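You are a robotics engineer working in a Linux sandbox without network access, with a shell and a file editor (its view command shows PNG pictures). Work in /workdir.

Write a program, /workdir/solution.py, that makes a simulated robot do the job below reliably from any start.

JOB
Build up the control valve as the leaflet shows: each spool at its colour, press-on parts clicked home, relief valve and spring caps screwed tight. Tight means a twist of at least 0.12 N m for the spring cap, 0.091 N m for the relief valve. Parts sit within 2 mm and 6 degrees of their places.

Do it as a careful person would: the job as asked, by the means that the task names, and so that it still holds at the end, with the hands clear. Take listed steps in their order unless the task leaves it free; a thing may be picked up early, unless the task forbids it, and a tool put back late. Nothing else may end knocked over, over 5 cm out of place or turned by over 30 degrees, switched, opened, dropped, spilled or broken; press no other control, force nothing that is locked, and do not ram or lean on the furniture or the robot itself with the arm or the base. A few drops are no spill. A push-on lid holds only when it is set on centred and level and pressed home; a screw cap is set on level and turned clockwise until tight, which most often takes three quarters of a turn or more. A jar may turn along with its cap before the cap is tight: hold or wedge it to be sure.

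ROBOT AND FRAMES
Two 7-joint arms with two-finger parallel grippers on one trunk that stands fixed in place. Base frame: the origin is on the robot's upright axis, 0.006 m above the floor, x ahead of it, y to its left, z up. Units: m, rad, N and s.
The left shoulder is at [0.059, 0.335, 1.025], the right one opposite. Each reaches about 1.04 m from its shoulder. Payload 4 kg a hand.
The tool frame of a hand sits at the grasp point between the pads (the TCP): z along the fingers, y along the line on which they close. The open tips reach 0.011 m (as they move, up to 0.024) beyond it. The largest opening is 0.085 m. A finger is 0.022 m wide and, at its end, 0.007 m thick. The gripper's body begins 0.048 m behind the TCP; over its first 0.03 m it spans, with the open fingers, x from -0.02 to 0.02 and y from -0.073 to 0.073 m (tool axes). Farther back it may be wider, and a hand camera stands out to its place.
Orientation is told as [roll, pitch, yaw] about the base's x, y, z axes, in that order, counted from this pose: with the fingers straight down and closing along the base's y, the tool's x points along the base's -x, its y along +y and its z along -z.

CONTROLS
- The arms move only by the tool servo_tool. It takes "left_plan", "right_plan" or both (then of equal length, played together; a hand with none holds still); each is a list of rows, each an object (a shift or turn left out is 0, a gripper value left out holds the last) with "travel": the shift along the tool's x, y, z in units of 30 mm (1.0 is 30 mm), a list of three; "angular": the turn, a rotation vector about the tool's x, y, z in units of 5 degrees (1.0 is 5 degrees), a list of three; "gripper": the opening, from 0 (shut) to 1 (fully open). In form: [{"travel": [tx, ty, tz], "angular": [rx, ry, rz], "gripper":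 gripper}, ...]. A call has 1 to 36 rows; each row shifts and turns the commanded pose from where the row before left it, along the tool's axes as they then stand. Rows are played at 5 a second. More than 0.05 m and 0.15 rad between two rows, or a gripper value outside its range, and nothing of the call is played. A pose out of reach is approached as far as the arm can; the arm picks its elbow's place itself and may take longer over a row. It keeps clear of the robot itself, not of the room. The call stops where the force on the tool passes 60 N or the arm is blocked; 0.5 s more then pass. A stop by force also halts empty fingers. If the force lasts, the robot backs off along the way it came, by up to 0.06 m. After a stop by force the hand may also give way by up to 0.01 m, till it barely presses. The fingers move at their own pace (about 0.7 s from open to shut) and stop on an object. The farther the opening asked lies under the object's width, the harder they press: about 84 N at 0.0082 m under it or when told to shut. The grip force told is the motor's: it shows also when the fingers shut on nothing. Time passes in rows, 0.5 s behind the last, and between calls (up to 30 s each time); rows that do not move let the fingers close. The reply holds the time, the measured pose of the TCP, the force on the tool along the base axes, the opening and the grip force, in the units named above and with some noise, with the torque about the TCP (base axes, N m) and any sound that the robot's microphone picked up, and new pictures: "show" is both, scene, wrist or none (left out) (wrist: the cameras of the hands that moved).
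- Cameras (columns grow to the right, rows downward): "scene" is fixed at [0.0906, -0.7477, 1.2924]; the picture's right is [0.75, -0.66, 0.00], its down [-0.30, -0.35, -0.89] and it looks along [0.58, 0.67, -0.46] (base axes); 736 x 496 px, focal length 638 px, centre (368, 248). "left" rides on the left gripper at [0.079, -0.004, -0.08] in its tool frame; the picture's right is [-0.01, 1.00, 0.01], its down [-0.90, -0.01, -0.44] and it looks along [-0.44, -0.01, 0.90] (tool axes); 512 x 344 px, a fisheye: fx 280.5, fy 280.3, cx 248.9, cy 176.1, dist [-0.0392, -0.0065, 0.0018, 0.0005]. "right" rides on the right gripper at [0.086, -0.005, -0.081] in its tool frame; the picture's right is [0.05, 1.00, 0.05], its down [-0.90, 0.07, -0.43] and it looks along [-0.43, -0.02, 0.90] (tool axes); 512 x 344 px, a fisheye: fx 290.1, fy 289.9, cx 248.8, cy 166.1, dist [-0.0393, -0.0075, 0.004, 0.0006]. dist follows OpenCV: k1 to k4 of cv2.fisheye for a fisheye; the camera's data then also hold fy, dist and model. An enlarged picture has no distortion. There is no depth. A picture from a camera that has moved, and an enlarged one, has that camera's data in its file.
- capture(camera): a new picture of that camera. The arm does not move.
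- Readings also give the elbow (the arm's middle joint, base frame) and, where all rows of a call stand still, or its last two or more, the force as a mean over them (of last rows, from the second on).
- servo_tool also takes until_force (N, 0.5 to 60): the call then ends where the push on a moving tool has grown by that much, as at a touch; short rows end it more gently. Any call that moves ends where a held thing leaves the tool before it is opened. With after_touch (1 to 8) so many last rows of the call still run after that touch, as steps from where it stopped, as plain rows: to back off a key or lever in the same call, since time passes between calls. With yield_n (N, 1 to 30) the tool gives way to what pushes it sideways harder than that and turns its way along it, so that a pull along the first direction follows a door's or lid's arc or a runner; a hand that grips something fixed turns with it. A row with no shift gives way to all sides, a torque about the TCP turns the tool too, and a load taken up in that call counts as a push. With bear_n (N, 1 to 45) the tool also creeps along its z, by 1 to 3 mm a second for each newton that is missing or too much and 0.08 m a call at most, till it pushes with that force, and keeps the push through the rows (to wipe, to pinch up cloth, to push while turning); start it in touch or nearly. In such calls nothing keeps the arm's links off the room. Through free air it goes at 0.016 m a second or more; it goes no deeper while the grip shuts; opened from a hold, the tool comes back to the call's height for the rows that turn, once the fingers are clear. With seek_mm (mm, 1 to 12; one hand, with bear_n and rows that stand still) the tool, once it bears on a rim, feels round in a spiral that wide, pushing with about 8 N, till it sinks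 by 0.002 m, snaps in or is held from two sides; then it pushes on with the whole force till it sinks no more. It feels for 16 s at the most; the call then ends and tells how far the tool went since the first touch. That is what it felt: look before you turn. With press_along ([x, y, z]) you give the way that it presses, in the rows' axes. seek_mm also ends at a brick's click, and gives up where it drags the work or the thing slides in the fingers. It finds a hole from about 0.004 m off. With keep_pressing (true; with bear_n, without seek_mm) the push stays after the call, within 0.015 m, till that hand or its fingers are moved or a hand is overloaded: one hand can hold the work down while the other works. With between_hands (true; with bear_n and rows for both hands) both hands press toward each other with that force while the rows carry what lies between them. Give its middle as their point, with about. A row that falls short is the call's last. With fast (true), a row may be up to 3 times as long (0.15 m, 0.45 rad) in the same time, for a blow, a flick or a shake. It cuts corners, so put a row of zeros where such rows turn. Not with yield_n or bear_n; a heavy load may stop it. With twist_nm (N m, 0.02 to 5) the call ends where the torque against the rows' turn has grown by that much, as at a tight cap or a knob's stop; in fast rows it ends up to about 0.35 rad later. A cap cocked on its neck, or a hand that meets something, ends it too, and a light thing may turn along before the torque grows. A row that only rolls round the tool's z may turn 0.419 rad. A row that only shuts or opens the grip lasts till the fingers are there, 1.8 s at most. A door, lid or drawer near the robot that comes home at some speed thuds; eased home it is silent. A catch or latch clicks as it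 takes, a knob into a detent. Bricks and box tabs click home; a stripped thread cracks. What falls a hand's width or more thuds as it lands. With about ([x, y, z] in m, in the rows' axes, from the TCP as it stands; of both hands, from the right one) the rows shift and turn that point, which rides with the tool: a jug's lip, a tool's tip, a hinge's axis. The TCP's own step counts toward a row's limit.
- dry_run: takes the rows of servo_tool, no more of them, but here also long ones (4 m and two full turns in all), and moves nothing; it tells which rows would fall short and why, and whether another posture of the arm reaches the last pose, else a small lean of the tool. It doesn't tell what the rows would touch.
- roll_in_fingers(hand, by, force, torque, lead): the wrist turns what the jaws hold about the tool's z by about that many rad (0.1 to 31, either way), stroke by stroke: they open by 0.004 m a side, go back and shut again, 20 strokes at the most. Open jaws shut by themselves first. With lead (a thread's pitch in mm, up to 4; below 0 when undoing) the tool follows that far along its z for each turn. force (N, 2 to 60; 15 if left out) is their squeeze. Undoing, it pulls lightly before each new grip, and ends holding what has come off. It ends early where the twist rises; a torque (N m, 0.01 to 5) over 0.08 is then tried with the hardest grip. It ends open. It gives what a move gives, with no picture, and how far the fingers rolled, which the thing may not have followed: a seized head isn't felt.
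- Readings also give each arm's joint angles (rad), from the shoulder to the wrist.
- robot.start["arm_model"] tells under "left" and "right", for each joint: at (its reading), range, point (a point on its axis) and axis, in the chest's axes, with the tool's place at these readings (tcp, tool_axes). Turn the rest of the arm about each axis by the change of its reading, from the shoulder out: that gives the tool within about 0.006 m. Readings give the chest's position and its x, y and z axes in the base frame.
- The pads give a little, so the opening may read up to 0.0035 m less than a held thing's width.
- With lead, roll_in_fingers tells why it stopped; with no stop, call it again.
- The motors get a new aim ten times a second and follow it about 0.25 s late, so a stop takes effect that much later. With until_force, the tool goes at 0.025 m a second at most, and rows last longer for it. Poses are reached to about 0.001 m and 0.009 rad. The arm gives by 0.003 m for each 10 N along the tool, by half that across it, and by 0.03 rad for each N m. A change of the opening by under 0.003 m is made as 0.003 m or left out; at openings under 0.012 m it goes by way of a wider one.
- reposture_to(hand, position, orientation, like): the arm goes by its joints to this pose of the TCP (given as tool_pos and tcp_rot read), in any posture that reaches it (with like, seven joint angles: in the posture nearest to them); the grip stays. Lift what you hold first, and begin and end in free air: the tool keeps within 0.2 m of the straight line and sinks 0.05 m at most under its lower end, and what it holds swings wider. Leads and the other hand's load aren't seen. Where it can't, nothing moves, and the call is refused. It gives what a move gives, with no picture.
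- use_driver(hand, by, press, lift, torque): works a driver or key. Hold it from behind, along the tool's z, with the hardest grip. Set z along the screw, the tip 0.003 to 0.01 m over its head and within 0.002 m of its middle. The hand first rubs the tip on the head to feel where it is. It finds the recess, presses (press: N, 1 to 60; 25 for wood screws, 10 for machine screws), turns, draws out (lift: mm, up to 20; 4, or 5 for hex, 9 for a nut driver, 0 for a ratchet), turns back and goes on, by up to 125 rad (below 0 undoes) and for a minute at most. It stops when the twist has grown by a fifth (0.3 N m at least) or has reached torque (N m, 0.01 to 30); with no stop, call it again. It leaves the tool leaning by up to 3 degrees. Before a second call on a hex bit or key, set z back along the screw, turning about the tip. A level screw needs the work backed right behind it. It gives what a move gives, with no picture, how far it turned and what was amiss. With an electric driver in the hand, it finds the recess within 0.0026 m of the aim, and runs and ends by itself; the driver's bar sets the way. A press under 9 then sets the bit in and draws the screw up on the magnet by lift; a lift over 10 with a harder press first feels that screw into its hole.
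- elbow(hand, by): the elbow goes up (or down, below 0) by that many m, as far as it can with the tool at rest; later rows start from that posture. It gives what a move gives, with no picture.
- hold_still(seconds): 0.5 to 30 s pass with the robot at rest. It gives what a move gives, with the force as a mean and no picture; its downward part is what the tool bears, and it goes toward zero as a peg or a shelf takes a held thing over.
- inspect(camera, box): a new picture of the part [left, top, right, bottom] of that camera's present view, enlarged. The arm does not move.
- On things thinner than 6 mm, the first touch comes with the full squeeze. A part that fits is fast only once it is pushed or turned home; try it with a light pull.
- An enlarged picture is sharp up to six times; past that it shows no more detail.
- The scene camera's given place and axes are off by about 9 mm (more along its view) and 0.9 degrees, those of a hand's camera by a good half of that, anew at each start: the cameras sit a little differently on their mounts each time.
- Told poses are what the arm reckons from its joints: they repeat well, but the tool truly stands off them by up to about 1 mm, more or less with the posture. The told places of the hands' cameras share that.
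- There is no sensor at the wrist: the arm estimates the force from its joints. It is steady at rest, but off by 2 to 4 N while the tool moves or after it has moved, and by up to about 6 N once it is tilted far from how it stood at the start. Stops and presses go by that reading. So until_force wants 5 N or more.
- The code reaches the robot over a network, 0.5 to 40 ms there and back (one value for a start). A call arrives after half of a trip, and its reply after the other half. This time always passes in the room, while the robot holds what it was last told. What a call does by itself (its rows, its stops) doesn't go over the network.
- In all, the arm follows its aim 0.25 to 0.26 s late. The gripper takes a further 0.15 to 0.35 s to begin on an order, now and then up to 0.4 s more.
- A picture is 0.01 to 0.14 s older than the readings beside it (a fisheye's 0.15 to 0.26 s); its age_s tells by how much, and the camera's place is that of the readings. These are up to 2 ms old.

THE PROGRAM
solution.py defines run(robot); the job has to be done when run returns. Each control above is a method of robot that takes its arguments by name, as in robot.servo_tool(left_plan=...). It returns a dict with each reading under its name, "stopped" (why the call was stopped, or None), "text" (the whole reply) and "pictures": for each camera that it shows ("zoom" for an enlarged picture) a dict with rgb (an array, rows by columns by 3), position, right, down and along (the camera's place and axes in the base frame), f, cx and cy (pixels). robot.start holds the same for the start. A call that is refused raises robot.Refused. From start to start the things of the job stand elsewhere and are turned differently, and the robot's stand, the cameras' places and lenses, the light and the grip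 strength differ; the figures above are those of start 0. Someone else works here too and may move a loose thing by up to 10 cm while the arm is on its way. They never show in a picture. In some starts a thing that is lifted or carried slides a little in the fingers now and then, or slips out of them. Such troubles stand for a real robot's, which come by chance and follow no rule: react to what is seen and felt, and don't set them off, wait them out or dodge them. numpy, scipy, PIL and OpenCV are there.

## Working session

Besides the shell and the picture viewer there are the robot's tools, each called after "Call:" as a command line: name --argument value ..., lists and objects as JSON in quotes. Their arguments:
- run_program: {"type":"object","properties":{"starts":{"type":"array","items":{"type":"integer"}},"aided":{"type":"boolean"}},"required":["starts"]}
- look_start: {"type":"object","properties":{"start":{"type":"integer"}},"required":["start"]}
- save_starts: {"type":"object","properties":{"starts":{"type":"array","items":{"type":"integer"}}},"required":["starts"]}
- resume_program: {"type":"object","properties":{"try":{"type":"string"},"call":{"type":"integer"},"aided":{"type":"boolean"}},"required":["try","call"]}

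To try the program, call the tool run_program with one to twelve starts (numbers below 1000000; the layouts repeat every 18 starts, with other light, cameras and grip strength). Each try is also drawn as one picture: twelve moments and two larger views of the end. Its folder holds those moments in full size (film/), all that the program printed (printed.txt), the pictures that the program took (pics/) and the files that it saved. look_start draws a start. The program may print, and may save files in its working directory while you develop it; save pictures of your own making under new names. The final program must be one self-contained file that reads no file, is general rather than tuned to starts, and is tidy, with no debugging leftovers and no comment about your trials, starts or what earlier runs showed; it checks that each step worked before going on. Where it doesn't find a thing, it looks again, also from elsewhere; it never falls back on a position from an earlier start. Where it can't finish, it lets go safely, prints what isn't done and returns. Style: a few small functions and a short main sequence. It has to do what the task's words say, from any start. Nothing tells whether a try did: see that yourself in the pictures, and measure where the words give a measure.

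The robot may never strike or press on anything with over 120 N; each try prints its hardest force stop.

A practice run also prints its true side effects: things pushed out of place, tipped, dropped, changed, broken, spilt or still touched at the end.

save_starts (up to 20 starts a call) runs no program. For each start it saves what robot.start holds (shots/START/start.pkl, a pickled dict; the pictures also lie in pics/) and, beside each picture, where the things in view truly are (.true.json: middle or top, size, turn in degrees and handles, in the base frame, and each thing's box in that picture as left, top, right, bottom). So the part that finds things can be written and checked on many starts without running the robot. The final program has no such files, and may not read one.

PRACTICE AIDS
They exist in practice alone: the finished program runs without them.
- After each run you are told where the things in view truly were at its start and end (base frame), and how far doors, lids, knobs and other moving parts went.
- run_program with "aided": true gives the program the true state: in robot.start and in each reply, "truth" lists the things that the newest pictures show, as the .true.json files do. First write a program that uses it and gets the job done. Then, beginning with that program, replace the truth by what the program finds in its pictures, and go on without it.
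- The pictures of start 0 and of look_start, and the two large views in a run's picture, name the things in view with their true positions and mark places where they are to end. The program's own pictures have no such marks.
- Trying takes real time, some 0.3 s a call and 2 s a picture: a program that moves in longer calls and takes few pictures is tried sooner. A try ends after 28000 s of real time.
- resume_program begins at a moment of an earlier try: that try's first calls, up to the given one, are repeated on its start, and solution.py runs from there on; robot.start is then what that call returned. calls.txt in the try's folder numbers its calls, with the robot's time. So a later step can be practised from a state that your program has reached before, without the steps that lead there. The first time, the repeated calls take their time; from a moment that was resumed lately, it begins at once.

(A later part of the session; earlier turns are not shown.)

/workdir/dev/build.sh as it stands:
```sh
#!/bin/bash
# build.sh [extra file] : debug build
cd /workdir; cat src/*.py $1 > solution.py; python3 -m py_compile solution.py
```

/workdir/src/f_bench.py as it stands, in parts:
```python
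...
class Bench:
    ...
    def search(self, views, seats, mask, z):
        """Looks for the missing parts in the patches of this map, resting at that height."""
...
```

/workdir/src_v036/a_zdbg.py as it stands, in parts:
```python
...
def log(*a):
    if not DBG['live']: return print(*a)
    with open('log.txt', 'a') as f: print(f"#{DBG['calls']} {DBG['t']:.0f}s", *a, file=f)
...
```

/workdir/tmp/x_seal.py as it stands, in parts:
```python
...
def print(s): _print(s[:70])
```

Call:
run_program --starts '[56,60,75,101,103,104,108,111]' --aided true

```text
start 56: the program crashed; ended at 40 s after 16 calls; force stops 0; side effects: none; picture: runs/040_start56/film.png
truly, at the start (base frame, m): red-collared spool middle [0.564, 0.322, 0.805], turned -1.0 degrees; centring spring middle [0.516, -0.042, 0.746], turned 1.0 degrees; yellow-collared spool middle [0.561, 0.374, 0.805], turned -146.0 degrees; centring spring middle [0.758, 0.287, 0.746], turned 173.0 degrees; blue-collared spool middle [0.558, 0.425, 0.805], turned -99.0 degrees; centring spring middle [0.537, -0.178, 0.746], turned 89.0 degrees; port plug middle [0.438, 0.188, 0.744], turned 3.0 degrees; port plug middle [0.57, -0.193, 0.744], turned -103.0 degrees; relief valve middle [0.567, 0.271, 0.809], turned -148.0 degrees; tamper cap middle [0.667, 0.304, 0.743], turned -178.0 degrees; spool seal middle [0.498, 0.038, 0.738], turned -76.0 degrees; spool seal middle [0.68, -0.079, 0.738], turned 61.0 degrees; spool seal middle [0.557, -0.1, 0.738], turned 126.0 degrees; spring retainer middle [0.755, -0.104, 0.739], turned 120.0 degrees; spring retainer middle [0.433, 0.377, 0.739], turned 153.0 degrees; spring retainer middle [0.483, 0.133, 0.739], turned -33.0 degrees
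truly, at the end (base frame, m): red-collared spool middle [0.564, 0.322, 0.805], turned -1.0 degrees; centring spring middle [0.516, -0.042, 0.746], turned 1.0 degrees; yellow-collared spool middle [0.561, 0.374, 0.805], turned -146.0 degrees; centring spring middle [0.758, 0.287, 0.746], turned 173.0 degrees; blue-collared spool middle [0.558, 0.425, 0.805], turned -99.0 degrees; centring spring middle [0.537, -0.178, 0.746], turned 89.0 degrees; port plug middle [0.438, 0.188, 0.744], turned 3.0 degrees; port plug middle [0.57, -0.193, 0.744], turned -103.0 degrees; relief valve middle [0.567, 0.271, 0.809], turned -148.0 degrees; tamper cap middle [0.667, 0.304, 0.743], turned -178.0 degrees; spool seal middle [0.498, 0.038, 0.738], turned -76.0 degrees; spool seal middle [0.68, -0.079, 0.738], turned 61.0 degrees; spool seal middle [0.557, -0.1, 0.738], turned 126.0 degrees; spring retainer middle [0.755, -0.104, 0.739], turned 120.0 degrees; spring retainer middle [0.433, 0.377, 0.739], turned 153.0 degrees; spring retainer middle [0.483, 0.133, 0.739], turned -33.0 degrees
Traceback (most recent call last):
  File "solution.py", line 1583, in run
    fitter = Fitter(hands)
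  File "solution.py", line 1270, in __init__
    body, colours = measure_valve(hands)
                    ~~~~~~~~~~~~~^^^^^^^
  File "solution.py", line 1245, in measure_valve
    colours = calibrate(hand, body)
  File "solution.py", line 1225, in calibrate
    body, hand.mount = adjust(views, body, doubt)
                       ~~~~~~^^^^^^^^^^^^^^^^^^^^
  File "solution.py", line 626, in adjust
    log('adjust', len(sightings), 'rms', np.sqrt(np.mean(fit.fun[:-7] ** 2)).round(2), 'max', np.abs(fit.fun).max().round(2), x[:5], x[5:] * 1000)  #DBG
    ~~~^^^^^^^^^^^^^^^^^^^^^^^^^^^^^^^^^^^^^^^^^^^^^^^^^^^^^^^^^^^^^^^^^^^^^^^^^^^^^^^^^^^^^^^^^^^^^^^^^^^^^^^^^^^^^^^^^^^^^^^^^^^^^^^^^^^^^^^^^^^
  File "solution.py", line 59, in log
    with open('log.txt', 'a') as f: print(f"#{DBG['calls']} {DBG['t']:.0f}s", *a, file=f)
                                    ~~~~~^^^^^^^^^^^^^^^^^^^^^^^^^^^^^^^^^^^^^^^^^^^^^^^^
TypeError: print() got an unexpected keyword argument 'file'

start 60: the program crashed; ended at 27 s after 16 calls; force stops 0; side effects: none; picture: runs/040_start60/film.png
truly, at the start (base frame, m): blue-collared spool middle [0.691, 0.28, 0.799], turned -56.0 degrees; centring spring middle [0.501, -0.313, 0.744], turned -130.0 degrees; yellow-collared spool middle [0.616, 0.22, 0.799], turned -127.0 degrees; centring spring middle [0.458, -0.314, 0.744], turned 36.0 degrees; red-collared spool middle [0.654, 0.25, 0.799], turned 158.0 degrees; centring spring middle [0.556, -0.013, 0.744], turned 29.0 degrees; port plug middle [0.603, -0.452, 0.743], turned -19.0 degrees; port plug middle [0.6, 0.351, 0.743], turned 142.0 degrees; relief valve middle [0.578, 0.19, 0.803], turned 58.0 degrees; tamper cap middle [0.673, 0.38, 0.741], turned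 45.0 degrees; spool seal middle [0.503, -0.055, 0.737], turned -58.0 degrees; spool seal middle [0.559, -0.158, 0.737], turned 152.0 degrees; spool seal middle [0.5, 0.07, 0.737], turned -17.0 degrees; spring retainer middle [0.451, -0.03, 0.738], turned 3.0 degrees; spring retainer middle [0.536, 0.381, 0.738], turned -10.0 degrees; spring retainer middle [0.847, 0.116, 0.738], turned -68.0 degrees
truly, at the end (base frame, m): blue-collared spool middle [0.691, 0.28, 0.799], turned -56.0 degrees; centring spring middle [0.501, -0.313, 0.744], turned -130.0 degrees; yellow-collared spool middle [0.616, 0.22, 0.799], turned -127.0 degrees; centring spring middle [0.458, -0.314, 0.744], turned 36.0 degrees; red-collared spool middle [0.654, 0.25, 0.799], turned 158.0 degrees; centring spring middle [0.556, -0.013, 0.744], turned 29.0 degrees; port plug middle [0.603, -0.452, 0.743], turned -19.0 degrees; port plug middle [0.6, 0.351, 0.743], turned 142.0 degrees; relief valve middle [0.578, 0.19, 0.803], turned 58.0 degrees; tamper cap middle [0.673, 0.38, 0.741], turned 45.0 degrees; spool seal middle [0.503, -0.055, 0.737], turned -58.0 degrees; spool seal middle [0.559, -0.158, 0.737], turned 152.0 degrees; spool seal middle [0.5, 0.07, 0.737], turned -17.0 degrees; spring retainer middle [0.451, -0.03, 0.738], turned 3.0 degrees; spring retainer middle [0.536, 0.381, 0.738], turned -10.0 degrees; spring retainer middle [0.847, 0.116, 0.738], turned -68.0 degrees
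Traceback (most recent call last):
  File "solution.py", line 1583, in run
    fitter = Fitter(hands)
  File "solution.py", line 1270, in __init__
    body, colours = measure_valve(hands)
                    ~~~~~~~~~~~~~^^^^^^^
  File "solution.py", line 1245, in measure_valve
    colours = calibrate(hand, body)
  File "solution.py", line 1225, in calibrate
    body, hand.mount = adjust(views, body, doubt)
                       ~~~~~~^^^^^^^^^^^^^^^^^^^^
  File "solution.py", line 626, in adjust
    log('adjust', len(sightings), 'rms', np.sqrt(np.mean(fit.fun[:-7] ** 2)).round(2), 'max', np.abs(fit.fun).max().round(2), x[:5], x[5:] * 1000)  #DBG
    ~~~^^^^^^^^^^^^^^^^^^^^^^^^^^^^^^^^^^^^^^^^^^^^^^^^^^^^^^^^^^^^^^^^^^^^^^^^^^^^^^^^^^^^^^^^^^^^^^^^^^^^^^^^^^^^^^^^^^^^^^^^^^^^^^^^^^^^^^^^^^^
  File "solution.py", line 59, in log
    with open('log.txt', 'a') as f: print(f"#{DBG['calls']} {DBG['t']:.0f}s", *a, file=f)
                                    ~~~~~^^^^^^^^^^^^^^^^^^^^^^^^^^^^^^^^^^^^^^^^^^^^^^^^
TypeError: print() got an unexpected keyword argument 'file'

start 75: the program crashed; ended at 28 s after 16 calls; force stops 0; side effects: none; picture: runs/040_start75/film.png
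truly, at the start (base frame, m): red-collared spool middle [0.733, 0.252, 0.821], turned 69.0 degrees; centring spring middle [0.637, 0.116, 0.763], turned 59.0 degrees; yellow-collared spool middle [0.758, 0.153, 0.821], turned -116.0 degrees; centring spring middle [0.536, -0.006, 0.763], turned 34.0 degrees; blue-collared spool middle [0.745, 0.202, 0.821], turned 150.0 degrees; centring spring middle [0.544, -0.418, 0.763], turned -175.0 degrees; port plug middle [0.543, -0.216, 0.761], turned -70.0 degrees; port plug middle [0.553, -0.081, 0.761], turned 37.0 degrees; relief valve middle [0.771, 0.104, 0.825], turned -35.0 degrees; tamper cap middle [0.558, -0.281, 0.76], turned 114.0 degrees; spool seal middle [0.726, -0.038, 0.755], turned -91.0 degrees; spool seal middle [0.75, -0.073, 0.755], turned 128.0 degrees; spool seal middle [0.567, 0.196, 0.755], turned 60.0 degrees; spring retainer middle [0.527, -0.158, 0.756], turned 130.0 degrees; spring retainer middle [0.502, 0.26, 0.756], turned 29.0 degrees; spring cap middle [0.737, -0.27, 0.781], turned -135.0 degrees
truly, at the end (base frame, m): red-collared spool middle [0.733, 0.252, 0.821], turned 69.0 degrees; centring spring middle [0.637, 0.116, 0.763], turned 59.0 degrees; yellow-collared spool middle [0.758, 0.153, 0.821], turned -116.0 degrees; centring spring middle [0.536, -0.006, 0.763], turned 34.0 degrees; blue-collared spool middle [0.745, 0.202, 0.821], turned 150.0 degrees; centring spring middle [0.544, -0.418, 0.763], turned -175.0 degrees; port plug middle [0.543, -0.216, 0.761], turned -70.0 degrees; port plug middle [0.553, -0.081, 0.761], turned 37.0 degrees; relief valve middle [0.771, 0.104, 0.825], turned -35.0 degrees; tamper cap middle [0.558, -0.281, 0.76], turned 114.0 degrees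; spool seal middle [0.726, -0.038, 0.755], turned -91.0 degrees; spool seal middle [0.75, -0.073, 0.755], turned 128.0 degrees; spool seal middle [0.567, 0.196, 0.755], turned 60.0 degrees; spring retainer middle [0.527, -0.158, 0.756], turned 130.0 degrees; spring retainer middle [0.502, 0.26, 0.756], turned 29.0 degrees; spring retainer middle [0.733, -0.204, 0.756], turned -62.0 degrees
Traceback (most recent call last):
  File "solution.py", line 1583, in run
    fitter = Fitter(hands)
  File "solution.py", line 1270, in __init__
    body, colours = measure_valve(hands)
                    ~~~~~~~~~~~~~^^^^^^^
  File "solution.py", line 1245, in measure_valve
    colours = calibrate(hand, body)
  File "solution.py", line 1225, in calibrate
    body, hand.mount = adjust(views, body, doubt)
                       ~~~~~~^^^^^^^^^^^^^^^^^^^^
  File "solution.py", line 626, in adjust
    log('adjust', len(sightings), 'rms', np.sqrt(np.mean(fit.fun[:-7] ** 2)).round(2), 'max', np.abs(fit.fun).max().round(2), x[:5], x[5:] * 1000)  #DBG
    ~~~^^^^^^^^^^^^^^^^^^^^^^^^^^^^^^^^^^^^^^^^^^^^^^^^^^^^^^^^^^^^^^^^^^^^^^^^^^^^^^^^^^^^^^^^^^^^^^^^^^^^^^^^^^^^^^^^^^^^^^^^^^^^^^^^^^^^^^^^^^^
  File "solution.py", line 59, in log
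    with open('log.txt', 'a') as f: print(f"#{DBG['calls']} {DBG['t']:.0f}s", *a, file=f)
                                    ~~~~~^^^^^^^^^^^^^^^^^^^^^^^^^^^^^^^^^^^^^^^^^^^^^^^^
TypeError: print() got an unexpected keyword argument 'file'

start 101: the program crashed; ended at 33 s after 16 calls; force stops 0; side effects: none; picture: runs/040_start101/film.png
truly, at the start (base frame, m): blue-collared spool middle [0.57, 0.28, 0.808], turned 55.0 degrees; centring spring middle [0.661, 0.36, 0.747], turned 167.0 degrees; yellow-collared spool middle [0.574, 0.333, 0.808], turned 103.0 degrees; centring spring middle [0.572, -0.259, 0.747], turned 89.0 degrees; red-collared spool middle [0.565, 0.227, 0.808], turned 164.0 degrees; centring spring middle [0.677, -0.167, 0.747], turned -162.0 degrees; port plug middle [0.558, -0.445, 0.746], turned -163.0 degrees; port plug middle [0.679, 0.039, 0.746], turned -41.0 degrees; relief valve middle [0.56, 0.174, 0.812], turned -76.0 degrees; tamper cap middle [0.712, -0.149, 0.744], turned 47.0 degrees; spool seal middle [0.436, 0.109, 0.739], turned -83.0 degrees; spool seal middle [0.572, -0.296, 0.739], turned 46.0 degrees; spool seal middle [0.414, 0.234, 0.739], turned 156.0 degrees; spring retainer middle [0.505, -0.034, 0.74], turned -120.0 degrees; spring retainer middle [0.57, -0.397, 0.74], turned 88.0 degrees; spring retainer middle [0.703, -0.038, 0.74], turned -140.0 degrees
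truly, at the end (base frame, m): blue-collared spool middle [0.57, 0.28, 0.808], turned 55.0 degrees; centring spring middle [0.661, 0.36, 0.747], turned 167.0 degrees; yellow-collared spool middle [0.574, 0.333, 0.808], turned 103.0 degrees; centring spring middle [0.572, -0.259, 0.747], turned 89.0 degrees; red-collared spool middle [0.565, 0.227, 0.808], turned 164.0 degrees; centring spring middle [0.677, -0.167, 0.747], turned -162.0 degrees; port plug middle [0.558, -0.445, 0.746], turned -163.0 degrees; port plug middle [0.679, 0.039, 0.746], turned -41.0 degrees; relief valve middle [0.56, 0.174, 0.812], turned -76.0 degrees; tamper cap middle [0.712, -0.149, 0.744], turned 47.0 degrees; spool seal middle [0.436, 0.109, 0.739], turned -83.0 degrees; spool seal middle [0.572, -0.296, 0.739], turned 46.0 degrees; spool seal middle [0.414, 0.234, 0.739], turned 156.0 degrees; spring retainer middle [0.505, -0.034, 0.74], turned -120.0 degrees; spring retainer middle [0.57, -0.397, 0.74], turned 88.0 degrees; spring retainer middle [0.703, -0.038, 0.74], turned -140.0 degrees
Traceback (most recent call last):
  File "solution.py", line 1583, in run
    fitter = Fitter(hands)
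  File "solution.py", line 1270, in __init__
    body, colours = measure_valve(hands)
                    ~~~~~~~~~~~~~^^^^^^^
  File "solution.py", line 1245, in measure_valve
    colours = calibrate(hand, body)
  File "solution.py", line 1225, in calibrate
    body, hand.mount = adjust(views, body, doubt)
                       ~~~~~~^^^^^^^^^^^^^^^^^^^^
  File "solution.py", line 626, in adjust
    log('adjust', len(sightings), 'rms', np.sqrt(np.mean(fit.fun[:-7] ** 2)).round(2), 'max', np.abs(fit.fun).max().round(2), x[:5], x[5:] * 1000)  #DBG
    ~~~^^^^^^^^^^^^^^^^^^^^^^^^^^^^^^^^^^^^^^^^^^^^^^^^^^^^^^^^^^^^^^^^^^^^^^^^^^^^^^^^^^^^^^^^^^^^^^^^^^^^^^^^^^^^^^^^^^^^^^^^^^^^^^^^^^^^^^^^^^^
  File "solution.py", line 59, in log
    with open('log.txt', 'a') as f: print(f"#{DBG['calls']} {DBG['t']:.0f}s", *a, file=f)
                                    ~~~~~^^^^^^^^^^^^^^^^^^^^^^^^^^^^^^^^^^^^^^^^^^^^^^^^
TypeError: print() got an unexpected keyword argument 'file'

start 103: the program crashed; ended at 10 s after 5 calls; force stops 0; side effects: none; picture: runs/040_start103/film.png
truly, at the start (base frame, m): blue-collared spool middle [0.472, 0.23, 0.813], turned 50.0 degrees; centring spring middle [0.39, 0.253, 0.754], turned -99.0 degrees; yellow-collared spool middle [0.476, 0.281, 0.813], turned -172.0 degrees; centring spring middle [0.467, -0.317, 0.754], turned -65.0 degrees; red-collared spool middle [0.481, 0.333, 0.813], turned -105.0 degrees; centring spring middle [0.517, -0.284, 0.754], turned 114.0 degrees; port plug middle [0.475, -0.25, 0.752], turned 86.0 degrees; port plug middle [0.369, -0.072, 0.752], turned -87.0 degrees; relief valve middle [0.467, 0.178, 0.817], turned -7.0 degrees; tamper cap middle [0.422, 0.085, 0.751],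 turned -78.0 degrees; spool seal middle [0.709, 0.358, 0.745], turned 83.0 degrees; spool seal middle [0.407, -0.139, 0.745], turned 103.0 degrees; spool seal middle [0.408, -0.435, 0.745], turned -11.0 degrees; spring retainer middle [0.671, -0.222, 0.747], turned -144.0 degrees; spring retainer middle [0.407, 0.042, 0.747], turned 87.0 degrees; spring retainer middle [0.53, -0.539, 0.747], turned 84.0 degrees
truly, at the end (base frame, m): blue-collared spool middle [0.472, 0.23, 0.813], turned 50.0 degrees; centring spring middle [0.39, 0.253, 0.754], turned -99.0 degrees; yellow-collared spool middle [0.476, 0.281, 0.813], turned -172.0 degrees; centring spring middle [0.467, -0.317, 0.754], turned -65.0 degrees; red-collared spool middle [0.481, 0.333, 0.813], turned -105.0 degrees; centring spring middle [0.517, -0.284, 0.754], turned 114.0 degrees; port plug middle [0.475, -0.25, 0.752], turned 86.0 degrees; port plug middle [0.369, -0.072, 0.752], turned -87.0 degrees; relief valve middle [0.467, 0.178, 0.817], turned -7.0 degrees; tamper cap middle [0.422, 0.085, 0.751], turned -78.0 degrees; spool seal middle [0.709, 0.358, 0.745], turned 83.0 degrees; spool seal middle [0.407, -0.139, 0.745], turned 103.0 degrees; spool seal middle [0.408, -0.435, 0.745], turned -11.0 degrees; spring retainer middle [0.671, -0.222, 0.747], turned -144.0 degrees; spring retainer middle [0.407, 0.042, 0.747], turned 87.0 degrees; spring retainer middle [0.53, -0.539, 0.747], turned 84.0 degrees
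Traceback (most recent call last):
  File "solution.py", line 1583, in run
    fitter = Fitter(hands)
  File "solution.py", line 1270, in __init__
    body, colours = measure_valve(hands)
                    ~~~~~~~~~~~~~^^^^^^^
  File "solution.py", line 1243, in measure_valve
    body = find_body(hands[0])
  File "solution.py", line 1211, in find_body
    body = spot_body([overlook(hand, x, y)])
                      ~~~~~~~~^^^^^^^^^^^^
  File "solution.py", line 1205, in overlook
    hand.go(eye - attitude(angles) @ hand.camera_place, angles, width=OPEN)
    ~~~~~~~^^^^^^^^^^^^^^^^^^^^^^^^^^^^^^^^^^^^^^^^^^^^^^^^^^^^^^^^^^^^^^^^
  File "solution.py", line 452, in go
    self.follow(between(self.aim, self.pose(place, self.aim[1] if angles is None else angles)), **options)
    ~~~~~~~~~~~^^^^^^^^^^^^^^^^^^^^^^^^^^^^^^^^^^^^^^^^^^^^^^^^^^^^^^^^^^^^^^^^^^^^^^^^^^^^^^^^^^^^^^^^^^^
  File "solution.py", line 441, in follow
    if self.stopped or miss > 0.0032: say(self, f'follow miss {miss*1000:.1f}')  #DBG
                                      ~~~^^^^^^^^^^^^^^^^^^^^^^^^^^^^^^^^^^^^^^
  File "solution.py", line 63, in say
    log(f"[{tag}] {h.side[0]} p={h.place} a={h.angles.round(3)} F={h.force} Tz={r[h.side+'_wrist_torque'][2]} w={h.width} gf={r[h.side+'_gripper_force']}", *[e[:330] for e in extra])
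    ~~~^^^^^^^^^^^^^^^^^^^^^^^^^^^^^^^^^^^^^^^^^^^^^^^^^^^^^^^^^^^^^^^^^^^^^^^^^^^^^^^^^^^^^^^^^^^^^^^^^^^^^^^^^^^^^^^^^^^^^^^^^^^^^^^^^^^^^^^^^^^^^^^^^^^^^^^^^^^^^^^^^^^^^^^^^^^^^^^
  File "solution.py", line 59, in log
    with open('log.txt', 'a') as f: print(f"#{DBG['calls']} {DBG['t']:.0f}s", *a, file=f)
                                    ~~~~~^^^^^^^^^^^^^^^^^^^^^^^^^^^^^^^^^^^^^^^^^^^^^^^^
TypeError: print() got an unexpected keyword argument 'file'

start 104: the program crashed; ended at 29 s after 18 calls; force stops 0; side effects: none; picture: runs/040_start104/film.png
truly, at the start (base frame, m): blue-collared spool middle [0.647, 0.198, 0.801], turned 76.0 degrees; centring spring middle [0.426, -0.354, 0.746], turned 31.0 degrees; yellow-collared spool middle [0.649, 0.15, 0.801], turned -156.0 degrees; centring spring middle [0.458, -0.229, 0.746], turned 173.0 degrees; red-collared spool middle [0.65, 0.102, 0.801], turned 53.0 degrees; centring spring middle [0.422, -0.094, 0.746], turned -134.0 degrees; port plug middle [0.48, -0.018, 0.745], turned -97.0 degrees; port plug middle [0.479, -0.338, 0.745], turned -33.0 degrees; relief valve middle [0.651, 0.054, 0.805], turned 99.0 degrees; tamper cap middle [0.438, -0.443, 0.743], turned -29.0 degrees; spool seal middle [0.444, 0.251, 0.738], turned -158.0 degrees; spool seal middle [0.539, -0.474, 0.738], turned 173.0 degrees; spool seal middle [0.485, -0.179, 0.738], turned -104.0 degrees; spring retainer middle [0.533, 0.057, 0.739], turned -64.0 degrees; spring retainer middle [0.643, -0.501, 0.739], turned -126.0 degrees; spring retainer middle [0.415, -0.035, 0.739], turned -59.0 degrees
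truly, at the end (base frame, m): blue-collared spool middle [0.647, 0.198, 0.801], turned 76.0 degrees; centring spring middle [0.426, -0.354, 0.746], turned 31.0 degrees; yellow-collared spool middle [0.649, 0.15, 0.801], turned -156.0 degrees; centring spring middle [0.458, -0.229, 0.746], turned 173.0 degrees; red-collared spool middle [0.65, 0.102, 0.801], turned 53.0 degrees; centring spring middle [0.422, -0.094, 0.746], turned -134.0 degrees; port plug middle [0.48, -0.018, 0.745], turned -97.0 degrees; port plug middle [0.479, -0.338, 0.745], turned -33.0 degrees; relief valve middle [0.651, 0.054, 0.805], turned 99.0 degrees; tamper cap middle [0.438, -0.443, 0.743], turned -29.0 degrees; spool seal middle [0.444, 0.251, 0.738], turned -158.0 degrees; spool seal middle [0.539, -0.474, 0.738], turned 173.0 degrees; spool seal middle [0.485, -0.179, 0.738], turned -104.0 degrees; spring retainer middle [0.533, 0.057, 0.739], turned -64.0 degrees; spring retainer middle [0.643, -0.501, 0.739], turned -126.0 degrees; spring retainer middle [0.415, -0.035, 0.739], turned -59.0 degrees
Traceback (most recent call last):
  File "solution.py", line 1583, in run
    fitter = Fitter(hands)
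  File "solution.py", line 1270, in __init__
    body, colours = measure_valve(hands)
                    ~~~~~~~~~~~~~^^^^^^^
  File "solution.py", line 1245, in measure_valve
    colours = calibrate(hand, body)
  File "solution.py", line 1225, in calibrate
    body, hand.mount = adjust(views, body, doubt)
                       ~~~~~~^^^^^^^^^^^^^^^^^^^^
  File "solution.py", line 626, in adjust
    log('adjust', len(sightings), 'rms', np.sqrt(np.mean(fit.fun[:-7] ** 2)).round(2), 'max', np.abs(fit.fun).max().round(2), x[:5], x[5:] * 1000)  #DBG
    ~~~^^^^^^^^^^^^^^^^^^^^^^^^^^^^^^^^^^^^^^^^^^^^^^^^^^^^^^^^^^^^^^^^^^^^^^^^^^^^^^^^^^^^^^^^^^^^^^^^^^^^^^^^^^^^^^^^^^^^^^^^^^^^^^^^^^^^^^^^^^^
  File "solution.py", line 59, in log
    with open('log.txt', 'a') as f: print(f"#{DBG['calls']} {DBG['t']:.0f}s", *a, file=f)
                                    ~~~~~^^^^^^^^^^^^^^^^^^^^^^^^^^^^^^^^^^^^^^^^^^^^^^^^
TypeError: print() got an unexpected keyword argument 'file'

start 108: the program crashed; ended at 39 s after 16 calls; force stops 0; side effects: none; picture: runs/040_start108/film.png
truly, at the start (base frame, m): red-collared spool middle [0.706, 0.293, 0.799], turned -15.0 degrees; centring spring middle [0.739, 0.437, 0.746], turned -70.0 degrees; yellow-collared spool middle [0.713, 0.248, 0.799], turned 125.0 degrees; centring spring middle [0.493, -0.138, 0.746], turned -48.0 degrees; blue-collared spool middle [0.699, 0.339, 0.799], turned -85.0 degrees; centring spring middle [0.465, 0.14, 0.746], turned -126.0 degrees; port plug middle [0.641, 0.121, 0.745], turned 74.0 degrees; port plug middle [0.592, -0.326, 0.745], turned -153.0 degrees; relief valve middle [0.72, 0.202, 0.803], turned 56.0 degrees; tamper cap middle [0.495, -0.232, 0.744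], turned 143.0 degrees; spool seal middle [0.579, -0.419, 0.739], turned 175.0 degrees; spool seal middle [0.58, 0.002, 0.739], turned 6.0 degrees; spool seal middle [0.537, 0.305, 0.739], turned -39.0 degrees; spring retainer middle [0.551, 0.088, 0.74], turned -62.0 degrees; spring retainer middle [0.491, 0.001, 0.74], turned 93.0 degrees; spring cap middle [0.749, -0.231, 0.751], turned -41.0 degrees
truly, at the end (base frame, m): red-collared spool middle [0.706, 0.293, 0.799], turned -15.0 degrees; centring spring middle [0.739, 0.437, 0.746], turned -70.0 degrees; yellow-collared spool middle [0.713, 0.248, 0.799], turned 125.0 degrees; centring spring middle [0.493, -0.138, 0.746], turned -48.0 degrees; blue-collared spool middle [0.699, 0.339, 0.799], turned -85.0 degrees; centring spring middle [0.465, 0.14, 0.746], turned -126.0 degrees; port plug middle [0.641, 0.121, 0.745], turned 74.0 degrees; port plug middle [0.592, -0.326, 0.745], turned -153.0 degrees; relief valve middle [0.72, 0.202, 0.803], turned 56.0 degrees; tamper cap middle [0.495, -0.232, 0.744], turned 143.0 degrees; spool seal middle [0.579, -0.419, 0.739], turned 175.0 degrees; spool seal middle [0.58, 0.002, 0.739], turned 6.0 degrees; spool seal middle [0.537, 0.305, 0.739], turned -39.0 degrees; spring retainer middle [0.715, -0.089, 0.74], turned 31.0 degrees; spring retainer middle [0.551, 0.088, 0.74], turned -62.0 degrees; spring retainer middle [0.491, 0.001, 0.74], turned 93.0 degrees
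Traceback (most recent call last):
  File "solution.py", line 1583, in run
    fitter = Fitter(hands)
  File "solution.py", line 1270, in __init__
    body, colours = measure_valve(hands)
                    ~~~~~~~~~~~~~^^^^^^^
  File "solution.py", line 1245, in measure_valve
    colours = calibrate(hand, body)
  File "solution.py", line 1225, in calibrate
    body, hand.mount = adjust(views, body, doubt)
                       ~~~~~~^^^^^^^^^^^^^^^^^^^^
  File "solution.py", line 626, in adjust
    log('adjust', len(sightings), 'rms', np.sqrt(np.mean(fit.fun[:-7] ** 2)).round(2), 'max', np.abs(fit.fun).max().round(2), x[:5], x[5:] * 1000)  #DBG
    ~~~^^^^^^^^^^^^^^^^^^^^^^^^^^^^^^^^^^^^^^^^^^^^^^^^^^^^^^^^^^^^^^^^^^^^^^^^^^^^^^^^^^^^^^^^^^^^^^^^^^^^^^^^^^^^^^^^^^^^^^^^^^^^^^^^^^^^^^^^^^^
  File "solution.py", line 59, in log
    with open('log.txt', 'a') as f: print(f"#{DBG['calls']} {DBG['t']:.0f}s", *a, file=f)
                                    ~~~~~^^^^^^^^^^^^^^^^^^^^^^^^^^^^^^^^^^^^^^^^^^^^^^^^
TypeError: print() got an unexpected keyword argument 'file'

start 111: the program crashed; ended at 10 s after 5 calls; force stops 0; side effects: none; picture: runs/040_start111/film.png
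truly, at the start (base frame, m): red-collared spool middle [0.733, 0.252, 0.821], turned 69.0 degrees; centring spring middle [0.637, 0.116, 0.763], turned 59.0 degrees; yellow-collared spool middle [0.758, 0.153, 0.821], turned -116.0 degrees; centring spring middle [0.536, -0.006, 0.763], turned 34.0 degrees; blue-collared spool middle [0.745, 0.202, 0.821], turned 150.0 degrees; centring spring middle [0.544, -0.418, 0.763], turned -175.0 degrees; port plug middle [0.543, -0.216, 0.761], turned -70.0 degrees; port plug middle [0.553, -0.081, 0.761], turned 37.0 degrees; relief valve middle [0.771, 0.104, 0.825], turned -35.0 degrees; tamper cap middle [0.558, -0.281, 0.76], turned 114.0 degrees; spool seal middle [0.75, -0.073, 0.755], turned 128.0 degrees; spool seal middle [0.567, 0.196, 0.755], turned 60.0 degrees; spring retainer middle [0.527, -0.158, 0.756], turned 130.0 degrees; spring retainer middle [0.502, 0.26, 0.756], turned 29.0 degrees; spring retainer middle [0.733, -0.204, 0.756], turned -62.0 degrees; spring cap middle [0.737, -0.27, 0.781], turned -135.0 degrees
truly, at the end (base frame, m): red-collared spool middle [0.733, 0.252, 0.821], turned 69.0 degrees; centring spring middle [0.637, 0.116, 0.763], turned 59.0 degrees; yellow-collared spool middle [0.758, 0.153, 0.821], turned -116.0 degrees; centring spring middle [0.536, -0.006, 0.763], turned 34.0 degrees; blue-collared spool middle [0.745, 0.202, 0.821], turned 150.0 degrees; centring spring middle [0.544, -0.418, 0.763], turned -175.0 degrees; port plug middle [0.543, -0.216, 0.761], turned -70.0 degrees; port plug middle [0.553, -0.081, 0.761], turned 37.0 degrees; relief valve middle [0.771, 0.104, 0.825], turned -35.0 degrees; tamper cap middle [0.558, -0.281, 0.76], turned 114.0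 degrees; spool seal middle [0.726, -0.038, 0.755], turned -91.0 degrees; spool seal middle [0.75, -0.073, 0.755], turned 128.0 degrees; spool seal middle [0.567, 0.196, 0.755], turned 60.0 degrees; spring retainer middle [0.527, -0.158, 0.756], turned 130.0 degrees; spring retainer middle [0.502, 0.26, 0.756], turned 29.0 degrees; spring retainer middle [0.733, -0.204, 0.756], turned -62.0 degrees
Traceback (most recent call last):
  File "solution.py", line 1583, in run
    fitter = Fitter(hands)
  File "solution.py", line 1270, in __init__
    body, colours = measure_valve(hands)
                    ~~~~~~~~~~~~~^^^^^^^
  File "solution.py", line 1243, in measure_valve
    body = find_body(hands[0])
  File "solution.py", line 1211, in find_body
    body = spot_body([overlook(hand, x, y)])
                      ~~~~~~~~^^^^^^^^^^^^
  File "solution.py", line 1205, in overlook
    hand.go(eye - attitude(angles) @ hand.camera_place, angles, width=OPEN)
    ~~~~~~~^^^^^^^^^^^^^^^^^^^^^^^^^^^^^^^^^^^^^^^^^^^^^^^^^^^^^^^^^^^^^^^^
  File "solution.py", line 452, in go
    self.follow(between(self.aim, self.pose(place, self.aim[1] if angles is None else angles)), **options)
    ~~~~~~~~~~~^^^^^^^^^^^^^^^^^^^^^^^^^^^^^^^^^^^^^^^^^^^^^^^^^^^^^^^^^^^^^^^^^^^^^^^^^^^^^^^^^^^^^^^^^^^
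  File "solution.py", line 441, in follow
    if self.stopped or miss > 0.0032: say(self, f'follow miss {miss*1000:.1f}')  #DBG
                                      ~~~^^^^^^^^^^^^^^^^^^^^^^^^^^^^^^^^^^^^^^
  File "solution.py", line 63, in say
    log(f"[{tag}] {h.side[0]} p={h.place} a={h.angles.round(3)} F={h.force} Tz={r[h.side+'_wrist_torque'][2]} w={h.width} gf={r[h.side+'_gripper_force']}", *[e[:330] for e in extra])
    ~~~^^^^^^^^^^^^^^^^^^^^^^^^^^^^^^^^^^^^^^^^^^^^^^^^^^^^^^^^^^^^^^^^^^^^^^^^^^^^^^^^^^^^^^^^^^^^^^^^^^^^^^^^^^^^^^^^^^^^^^^^^^^^^^^^^^^^^^^^^^^^^^^^^^^^^^^^^^^^^^^^^^^^^^^^^^^^^^^
  File "solution.py", line 59, in log
    with open('log.txt', 'a') as f: print(f"#{DBG['calls']} {DBG['t']:.0f}s", *a, file=f)
                                    ~~~~~^^^^^^^^^^^^^^^^^^^^^^^^^^^^^^^^^^^^^^^^^^^^^^^^
TypeError: print() got an unexpected keyword argument 'file'
```

```bash
cd /workdir && sed -i '/^_print = print/d; /^def print/d' tmp/x_seal.py && dev/build.sh tmp/x_seal.py && python3 -m pyflakes solution.py 2>&1 | head
```

```text
python3.13: No module named pyflakes
```

Call:
run_program --starts '[56,60,75,101,103,108]' --aided true

```text
start 56: the program ran to its end; ended at 350 s after 162 calls; force stops 0; side effects: none; picture: runs/041_start56/film.png
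truly, at the start (base frame, m): red-collared spool middle [0.564, 0.322, 0.805], turned -1.0 degrees; centring spring middle [0.516, -0.042, 0.746], turned 1.0 degrees; yellow-collared spool middle [0.561, 0.374, 0.805], turned -146.0 degrees; centring spring middle [0.758, 0.287, 0.746], turned 173.0 degrees; blue-collared spool middle [0.558, 0.425, 0.805], turned -99.0 degrees; centring spring middle [0.537, -0.178, 0.746], turned 89.0 degrees; port plug middle [0.438, 0.188, 0.744], turned 3.0 degrees; port plug middle [0.57, -0.193, 0.744], turned -103.0 degrees; relief valve middle [0.567, 0.271, 0.809], turned -148.0 degrees; tamper cap middle [0.667, 0.304, 0.743], turned -178.0 degrees; spool seal middle [0.498, 0.038, 0.738], turned -76.0 degrees; spool seal middle [0.68, -0.079, 0.738], turned 61.0 degrees; spool seal middle [0.557, -0.1, 0.738], turned 126.0 degrees; spring retainer middle [0.755, -0.104, 0.739], turned 120.0 degrees; spring retainer middle [0.433, 0.377, 0.739], turned 153.0 degrees; spring retainer middle [0.483, 0.133, 0.739], turned -33.0 degrees
truly, at the end (base frame, m): red-collared spool middle [0.564, 0.322, 0.805], turned -1.0 degrees; centring spring middle [0.516, -0.042, 0.746], turned 1.0 degrees; yellow-collared spool middle [0.561, 0.374, 0.805], turned -146.0 degrees; centring spring middle [0.758, 0.287, 0.746], turned 173.0 degrees; blue-collared spool middle [0.558, 0.425, 0.805], turned -99.0 degrees; centring spring middle [0.537, -0.178, 0.746], turned 89.0 degrees; port plug middle [0.438, 0.188, 0.744], turned 3.0 degrees; port plug middle [0.57, -0.193, 0.744], turned -103.0 degrees; relief valve middle [0.567, 0.271, 0.809], turned -148.0 degrees; tamper cap middle [0.667, 0.304, 0.743], turned -178.0 degrees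; spool seal middle [0.613, 0.055, 0.846], turned -59.0 degrees; spool seal middle [0.599, 0.113, 0.846], turned 45.0 degrees; spool seal middle [0.627, -0.004, 0.846], turned 125.0 degrees; spring retainer middle [0.755, -0.104, 0.739], turned 120.0 degrees; spring retainer middle [0.433, 0.377, 0.739], turned 153.0 degrees; spring retainer middle [0.483, 0.133, 0.739], turned -33.0 degrees
seal: the fingers did not close on it
Stopped: TEST over. Not done: port plug, port plug, relief valve, tamper cap, blue spool, yellow spool, red spool, spring, spring, spring, retainer, retainer, retainer, spring cap, spring cap, spring cap.

start 60: the program ran to its end; ended at 246 s after 131 calls; force stops 0; side effects: none; picture: runs/041_start60/film.png
truly, at the start (base frame, m): blue-collared spool middle [0.691, 0.28, 0.799], turned -56.0 degrees; centring spring middle [0.501, -0.313, 0.744], turned -130.0 degrees; yellow-collared spool middle [0.616, 0.22, 0.799], turned -127.0 degrees; centring spring middle [0.458, -0.314, 0.744], turned 36.0 degrees; red-collared spool middle [0.654, 0.25, 0.799], turned 158.0 degrees; centring spring middle [0.556, -0.013, 0.744], turned 29.0 degrees; port plug middle [0.603, -0.452, 0.743], turned -19.0 degrees; port plug middle [0.6, 0.351, 0.743], turned 142.0 degrees; relief valve middle [0.578, 0.19, 0.803], turned 58.0 degrees; tamper cap middle [0.673, 0.38, 0.741], turned 45.0 degrees; spool seal middle [0.503, -0.055, 0.737], turned -58.0 degrees; spool seal middle [0.559, -0.158, 0.737], turned 152.0 degrees; spool seal middle [0.5, 0.07, 0.737], turned -17.0 degrees; spring retainer middle [0.451, -0.03, 0.738], turned 3.0 degrees; spring retainer middle [0.536, 0.381, 0.738], turned -10.0 degrees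; spring retainer middle [0.847, 0.116, 0.738], turned -68.0 degrees
truly, at the end (base frame, m): blue-collared spool middle [0.691, 0.28, 0.799], turned -56.0 degrees; centring spring middle [0.501, -0.313, 0.744], turned -130.0 degrees; yellow-collared spool middle [0.616, 0.22, 0.799], turned -127.0 degrees; centring spring middle [0.458, -0.314, 0.744], turned 36.0 degrees; red-collared spool middle [0.654, 0.25, 0.799], turned 158.0 degrees; centring spring middle [0.556, -0.013, 0.744], turned 29.0 degrees; port plug middle [0.603, -0.452, 0.743], turned -19.0 degrees; port plug middle [0.6, 0.351, 0.743], turned 142.0 degrees; relief valve middle [0.578, 0.19, 0.803], turned 58.0 degrees; tamper cap middle [0.673, 0.38, 0.741], turned 45.0 degrees; spool seal middle [0.644, -0.111, 0.837], turned -59.0 degrees; spool seal middle [0.647, -0.056, 0.837], turned 139.0 degrees; spool seal middle [0.641, -0.167, 0.837], turned -12.0 degrees; spring retainer middle [0.451, -0.03, 0.738], turned 3.0 degrees; spring retainer middle [0.536, 0.381, 0.738], turned -10.0 degrees; spring retainer middle [0.847, 0.116, 0.738], turned -68.0 degrees
Stopped: TEST over. Not done: port plug, port plug, relief valve, tamper cap, red spool, yellow spool, blue spool, spring, spring, spring, retainer, retainer, retainer, spring cap, spring cap, spring cap.

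start 75: the program ran to its end; ended at 320 s after 160 calls; force stops 0; side effects: none; picture: runs/041_start75/film.png
truly, at the start (base frame, m): red-collared spool middle [0.733, 0.252, 0.821], turned 69.0 degrees; centring spring middle [0.637, 0.116, 0.763], turned 59.0 degrees; yellow-collared spool middle [0.758, 0.153, 0.821], turned -116.0 degrees; centring spring middle [0.536, -0.006, 0.763], turned 34.0 degrees; blue-collared spool middle [0.745, 0.202, 0.821], turned 150.0 degrees; centring spring middle [0.544, -0.418, 0.763], turned -175.0 degrees; port plug middle [0.543, -0.216, 0.761], turned -70.0 degrees; port plug middle [0.553, -0.081, 0.761], turned 37.0 degrees; relief valve middle [0.771, 0.104, 0.825], turned -35.0 degrees; tamper cap middle [0.558, -0.281, 0.76], turned 114.0 degrees; spool seal middle [0.726, -0.038, 0.755], turned -91.0 degrees; spool seal middle [0.75, -0.073, 0.755], turned 128.0 degrees; spool seal middle [0.567, 0.196, 0.755], turned 60.0 degrees; spring retainer middle [0.527, -0.158, 0.756], turned 130.0 degrees; spring retainer middle [0.502, 0.26, 0.756], turned 29.0 degrees; spring cap middle [0.737, -0.27, 0.781], turned -135.0 degrees
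truly, at the end (base frame, m): red-collared spool middle [0.733, 0.252, 0.821], turned 69.0 degrees; centring spring middle [0.637, 0.116, 0.763], turned 59.0 degrees; yellow-collared spool middle [0.758, 0.153, 0.821], turned -116.0 degrees; centring spring middle [0.536, -0.006, 0.763], turned 34.0 degrees; blue-collared spool middle [0.745, 0.202, 0.821], turned 150.0 degrees; centring spring middle [0.544, -0.418, 0.763], turned -175.0 degrees; port plug middle [0.543, -0.216, 0.761], turned -70.0 degrees; port plug middle [0.553, -0.081, 0.761], turned 37.0 degrees; relief valve middle [0.771, 0.104, 0.825], turned -35.0 degrees; tamper cap middle [0.558, -0.281, 0.76], turned 114.0 degrees; spool seal middle [0.648, -0.186, 0.861], turned 58.0 degrees; spring retainer middle [0.527, -0.158, 0.756], turned 130.0 degrees; spring retainer middle [0.502, 0.26, 0.756], turned 29.0 degrees; spring retainer middle [0.733, -0.204, 0.756], turned -62.0 degrees; spring cap middle [0.737, -0.27, 0.781], turned -135.0 degrees; spring cap middle [0.64, -0.379, 0.768], turned -49.0 degrees
seal: it slipped out of the fingers
Stopped: TEST over. Not done: port plug, port plug, relief valve, tamper cap, blue spool, yellow spool, red spool, spring, spring, spring, retainer, retainer, retainer, spring cap, spring cap, spring cap.

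start 101: the program ran to its end; ended at 266 s after 140 calls; force stops 0; side effects: none; picture: runs/041_start101/film.png
truly, at the start (base frame, m): blue-collared spool middle [0.57, 0.28, 0.808], turned 55.0 degrees; centring spring middle [0.661, 0.36, 0.747], turned 167.0 degrees; yellow-collared spool middle [0.574, 0.333, 0.808], turned 103.0 degrees; centring spring middle [0.572, -0.259, 0.747], turned 89.0 degrees; red-collared spool middle [0.565, 0.227, 0.808], turned 164.0 degrees; centring spring middle [0.677, -0.167, 0.747], turned -162.0 degrees; port plug middle [0.558, -0.445, 0.746], turned -163.0 degrees; port plug middle [0.679, 0.039, 0.746], turned -41.0 degrees; relief valve middle [0.56, 0.174, 0.812], turned -76.0 degrees; tamper cap middle [0.712, -0.149, 0.744], turned 47.0 degrees; spool seal middle [0.436, 0.109, 0.739], turned -83.0 degrees; spool seal middle [0.572, -0.296, 0.739], turned 46.0 degrees; spool seal middle [0.414, 0.234, 0.739], turned 156.0 degrees; spring retainer middle [0.505, -0.034, 0.74], turned -120.0 degrees; spring retainer middle [0.57, -0.397, 0.74], turned 88.0 degrees; spring retainer middle [0.703, -0.038, 0.74], turned -140.0 degrees
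truly, at the end (base frame, m): blue-collared spool middle [0.57, 0.28, 0.808], turned 55.0 degrees; centring spring middle [0.661, 0.36, 0.747], turned 167.0 degrees; yellow-collared spool middle [0.574, 0.333, 0.808], turned 103.0 degrees; centring spring middle [0.572, -0.259, 0.747], turned 89.0 degrees; red-collared spool middle [0.565, 0.227, 0.808], turned 164.0 degrees; centring spring middle [0.677, -0.167, 0.747], turned -162.0 degrees; port plug middle [0.558, -0.445, 0.746], turned -163.0 degrees; port plug middle [0.679, 0.039, 0.746], turned -41.0 degrees; relief valve middle [0.56, 0.174, 0.812], turned -76.0 degrees; tamper cap middle [0.712, -0.149, 0.744], turned 47.0 degrees; spool seal middle [0.627, -0.155, 0.851], turned -79.0 degrees; spool seal middle [0.614, -0.033, 0.851], turned 75.0 degrees; spool seal middle [0.621, -0.094, 0.851], turned 156.0 degrees; spring retainer middle [0.505, -0.034, 0.74], turned -120.0 degrees; spring retainer middle [0.57, -0.397, 0.74], turned 88.0 degrees; spring retainer middle [0.703, -0.038, 0.74], turned -140.0 degrees
Stopped: TEST over. Not done: port plug, port plug, relief valve, tamper cap, red spool, yellow spool, blue spool, spring, spring, spring, retainer, retainer, retainer, spring cap, spring cap, spring cap.

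start 103: the program ran to its end; ended at 250 s after 135 calls; force stops 0; side effects: none; picture: runs/041_start103/film.png
truly, at the start (base frame, m): blue-collared spool middle [0.472, 0.23, 0.813], turned 50.0 degrees; centring spring middle [0.39, 0.253, 0.754], turned -99.0 degrees; yellow-collared spool middle [0.476, 0.281, 0.813], turned -172.0 degrees; centring spring middle [0.467, -0.317, 0.754], turned -65.0 degrees; red-collared spool middle [0.481, 0.333, 0.813], turned -105.0 degrees; centring spring middle [0.517, -0.284, 0.754], turned 114.0 degrees; port plug middle [0.475, -0.25, 0.752], turned 86.0 degrees; port plug middle [0.369, -0.072, 0.752], turned -87.0 degrees; relief valve middle [0.467, 0.178, 0.817], turned -7.0 degrees; tamper cap middle [0.422, 0.085, 0.751], turned -78.0 degrees; spool seal middle [0.709, 0.358, 0.745], turned 83.0 degrees; spool seal middle [0.407, -0.139, 0.745], turned 103.0 degrees; spool seal middle [0.408, -0.435, 0.745], turned -11.0 degrees; spring retainer middle [0.671, -0.222, 0.747], turned -144.0 degrees; spring retainer middle [0.407, 0.042, 0.747], turned 87.0 degrees; spring retainer middle [0.53, -0.539, 0.747], turned 84.0 degrees
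truly, at the end (base frame, m): blue-collared spool middle [0.472, 0.23, 0.813], turned 50.0 degrees; centring spring middle [0.39, 0.253, 0.754], turned -99.0 degrees; yellow-collared spool middle [0.476, 0.281, 0.813], turned -172.0 degrees; centring spring middle [0.467, -0.317, 0.754], turned -65.0 degrees; red-collared spool middle [0.481, 0.333, 0.813], turned -105.0 degrees; centring spring middle [0.517, -0.284, 0.754], turned 114.0 degrees; port plug middle [0.475, -0.25, 0.752], turned 86.0 degrees; port plug middle [0.369, -0.072, 0.752], turned -87.0 degrees; relief valve middle [0.467, 0.178, 0.817], turned -7.0 degrees; tamper cap middle [0.422, 0.085, 0.751], turned -78.0 degrees; spool seal middle [0.559, -0.057, 0.854], turned 76.0 degrees; spool seal middle [0.566, -0.177, 0.854], turned 104.0 degrees; spool seal middle [0.563, -0.117, 0.854], turned -16.0 degrees; spring retainer middle [0.671, -0.222, 0.747], turned -144.0 degrees; spring retainer middle [0.407, 0.042, 0.747], turned 87.0 degrees; spring retainer middle [0.53, -0.539, 0.747], turned 84.0 degrees
Stopped: TEST over. Not done: port plug, port plug, relief valve, tamper cap, red spool, yellow spool, blue spool, spring, spring, spring, retainer, retainer, retainer, spring cap, spring cap, spring cap.

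start 108: the program ran to its end; ended at 347 s after 165 calls; force stops 0; side effects: none; picture: runs/041_start108/film.png
truly, at the start (base frame, m): red-collared spool middle [0.706, 0.293, 0.799], turned -15.0 degrees; centring spring middle [0.739, 0.437, 0.746], turned -70.0 degrees; yellow-collared spool middle [0.713, 0.248, 0.799], turned 125.0 degrees; centring spring middle [0.493, -0.138, 0.746], turned -48.0 degrees; blue-collared spool middle [0.699, 0.339, 0.799], turned -85.0 degrees; centring spring middle [0.465, 0.14, 0.746], turned -126.0 degrees; port plug middle [0.641, 0.121, 0.745], turned 74.0 degrees; port plug middle [0.592, -0.326, 0.745], turned -153.0 degrees; relief valve middle [0.72, 0.202, 0.803], turned 56.0 degrees; tamper cap middle [0.495, -0.232, 0.744], turned 143.0 degrees; spool seal middle [0.579, -0.419, 0.739], turned 175.0 degrees; spool seal middle [0.58, 0.002, 0.739], turned 6.0 degrees; spool seal middle [0.537, 0.305, 0.739], turned -39.0 degrees; spring retainer middle [0.551, 0.088, 0.74], turned -62.0 degrees; spring retainer middle [0.491, 0.001, 0.74], turned 93.0 degrees; spring cap middle [0.749, -0.231, 0.751], turned -41.0 degrees
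truly, at the end (base frame, m): red-collared spool middle [0.706, 0.293, 0.799], turned -15.0 degrees; centring spring middle [0.739, 0.437, 0.746], turned -70.0 degrees; yellow-collared spool middle [0.713, 0.248, 0.799], turned 125.0 degrees; centring spring middle [0.493, -0.138, 0.746], turned -48.0 degrees; blue-collared spool middle [0.699, 0.339, 0.799], turned -85.0 degrees; centring spring middle [0.465, 0.14, 0.746], turned -126.0 degrees; port plug middle [0.641, 0.121, 0.745], turned 74.0 degrees; port plug middle [0.592, -0.326, 0.745], turned -153.0 degrees; relief valve middle [0.72, 0.202, 0.803], turned 56.0 degrees; tamper cap middle [0.495, -0.232, 0.744], turned 143.0 degrees; spool seal middle [0.667, -0.132, 0.836], turned -174.0 degrees; spool seal middle [0.66, -0.025, 0.836], turned 31.0 degrees; spool seal middle [0.663, -0.078, 0.836], turned -31.0 degrees; spring retainer middle [0.551, 0.088, 0.74], turned -62.0 degrees; spring retainer middle [0.491, 0.001, 0.74], turned 93.0 degrees; spring cap middle [0.749, -0.231, 0.751], turned -41.0 degrees
seal: it slipped out of the fingers
Stopped: TEST over. Not done: port plug, port plug, relief valve, tamper cap, blue spool, yellow spool, red spool, spring, spring, spring, retainer, retainer, retainer, spring cap, spring cap, spring cap.
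```

```bash
cd /workdir && cat > dev/sum3.py <<'E'
import sys,re
for d in sys.argv[1:]:
    out=''
    for l in open(d+'/log.txt'):
        m=re.match(r'#(\d+) (\d+)s (.*)',l)
        if not m: continue
        n,t,x=m.groups()
        if x.startswith('====='): out+=f'\n #{n} '
        elif x.startswith('NOTE offset'): out+=x[12:]+' '
        elif x.startswith('TROUBLE'): out+=f"!!#{n} {x[8:]}: "
        elif x.startswith('set down'): out+='d'+x.split()[2]+' '
        elif x.startswith('[seek'): out+=f'SEEK#{n} '
        elif x.startswith(('down in','released','carried in')):
            t=re.search(r'\], (\d+), -?[\d.]+\)',x); out+=x[:3]+(t.group(1) if t else '?')+'° '+(x.split(' w ')[1].split()[0][3:]+' ' if ' w ' in x else '')
        elif x.startswith('felt'): out+='f'+x.split()[1]+('c ' if 'True' in x else ' ')
    print('##',d.split('/')[-1],out)
E
python3 dev/sum3.py runs/041_*
```

```text
## 041_start101 
 #37 [0.1 1.4] car0° 216 d-3.0 dow1° 216 rel0° f-0.7c 
 #77 [-1.1 -0.8] car0° 212 d-3.1 dow17° 248 rel20° f5.0c f0.2c 
 #109 [-1.2 -0.7] car0° 255 d-0.3 dow2° 255 rel0° f-0.4c 
## 041_start103 
 #37 [-0.5  1.3] car0° 208 d-2.6 dow4° 236 rel0° f-0.2c 
 #78 [-1.1 -0.9] car0° 239 d-2.5 dow0° 239 rel0° f-0.1c 
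 #101 [-1.4  0.4] car0° 239 d-2.9 dow0° 245 rel0° f-0.5c 
## 041_start108 
 #38 [-1.2  0.7] car0° 173 d-2.0 dow22° 218 rel25° f-0.1c 
 #77 [ 1.3 -0.6] !!#88 seal it slipped out of the fingers: car0° 179 d-2.6 dow14° 221 rel0° f-0.3c 
 #131 [ 1.1 -0.8] car0° 221 SEEK#144 d-2.0 dow6° 221 rel0° f-0.3c 
## 041_start56 
 #36 !!#61 seal the fingers did not close on it: [0.6 1.3] car0° 244 SEEK#95 d-2.4 dow1° 248 rel0° f-0.2c 
 #106 [1.4 0.1] car0° 209 d-2.1 dow12° 244 rel0° f0.2c 
 #129 [-1.3  0.5] car0° 237 d-2.5 dow0° 239 rel0° f-0.4c 
## 041_start60 
 #37 [ 0.8 -1.2] car0° 225 d-3.1 dow0° 225 rel0° f-0.3c 
 #77 [-1. -1.] car0° 185 d-2.4 dow18° 22 rel20° f0.0c 
 #98 [-0.2  1.4] car0° 227 d-2.5 dow0° 227 rel0° f0.0c 
## 041_start75 
 #37 [-1.4 -0.3] car0° 244 d-3.0 dow3° 244 rel0° f-0.3c 
 #77 [0.2 1.4] car0° 241 d-2.9 dow0° 241 rel0° f-0.2c 
 #99 [ 1.2 -0.8] !!#108 seal it slipped out of the fingers: car0° 204 d-3.7 dow0° 237 rel0° f-0.2c 
```

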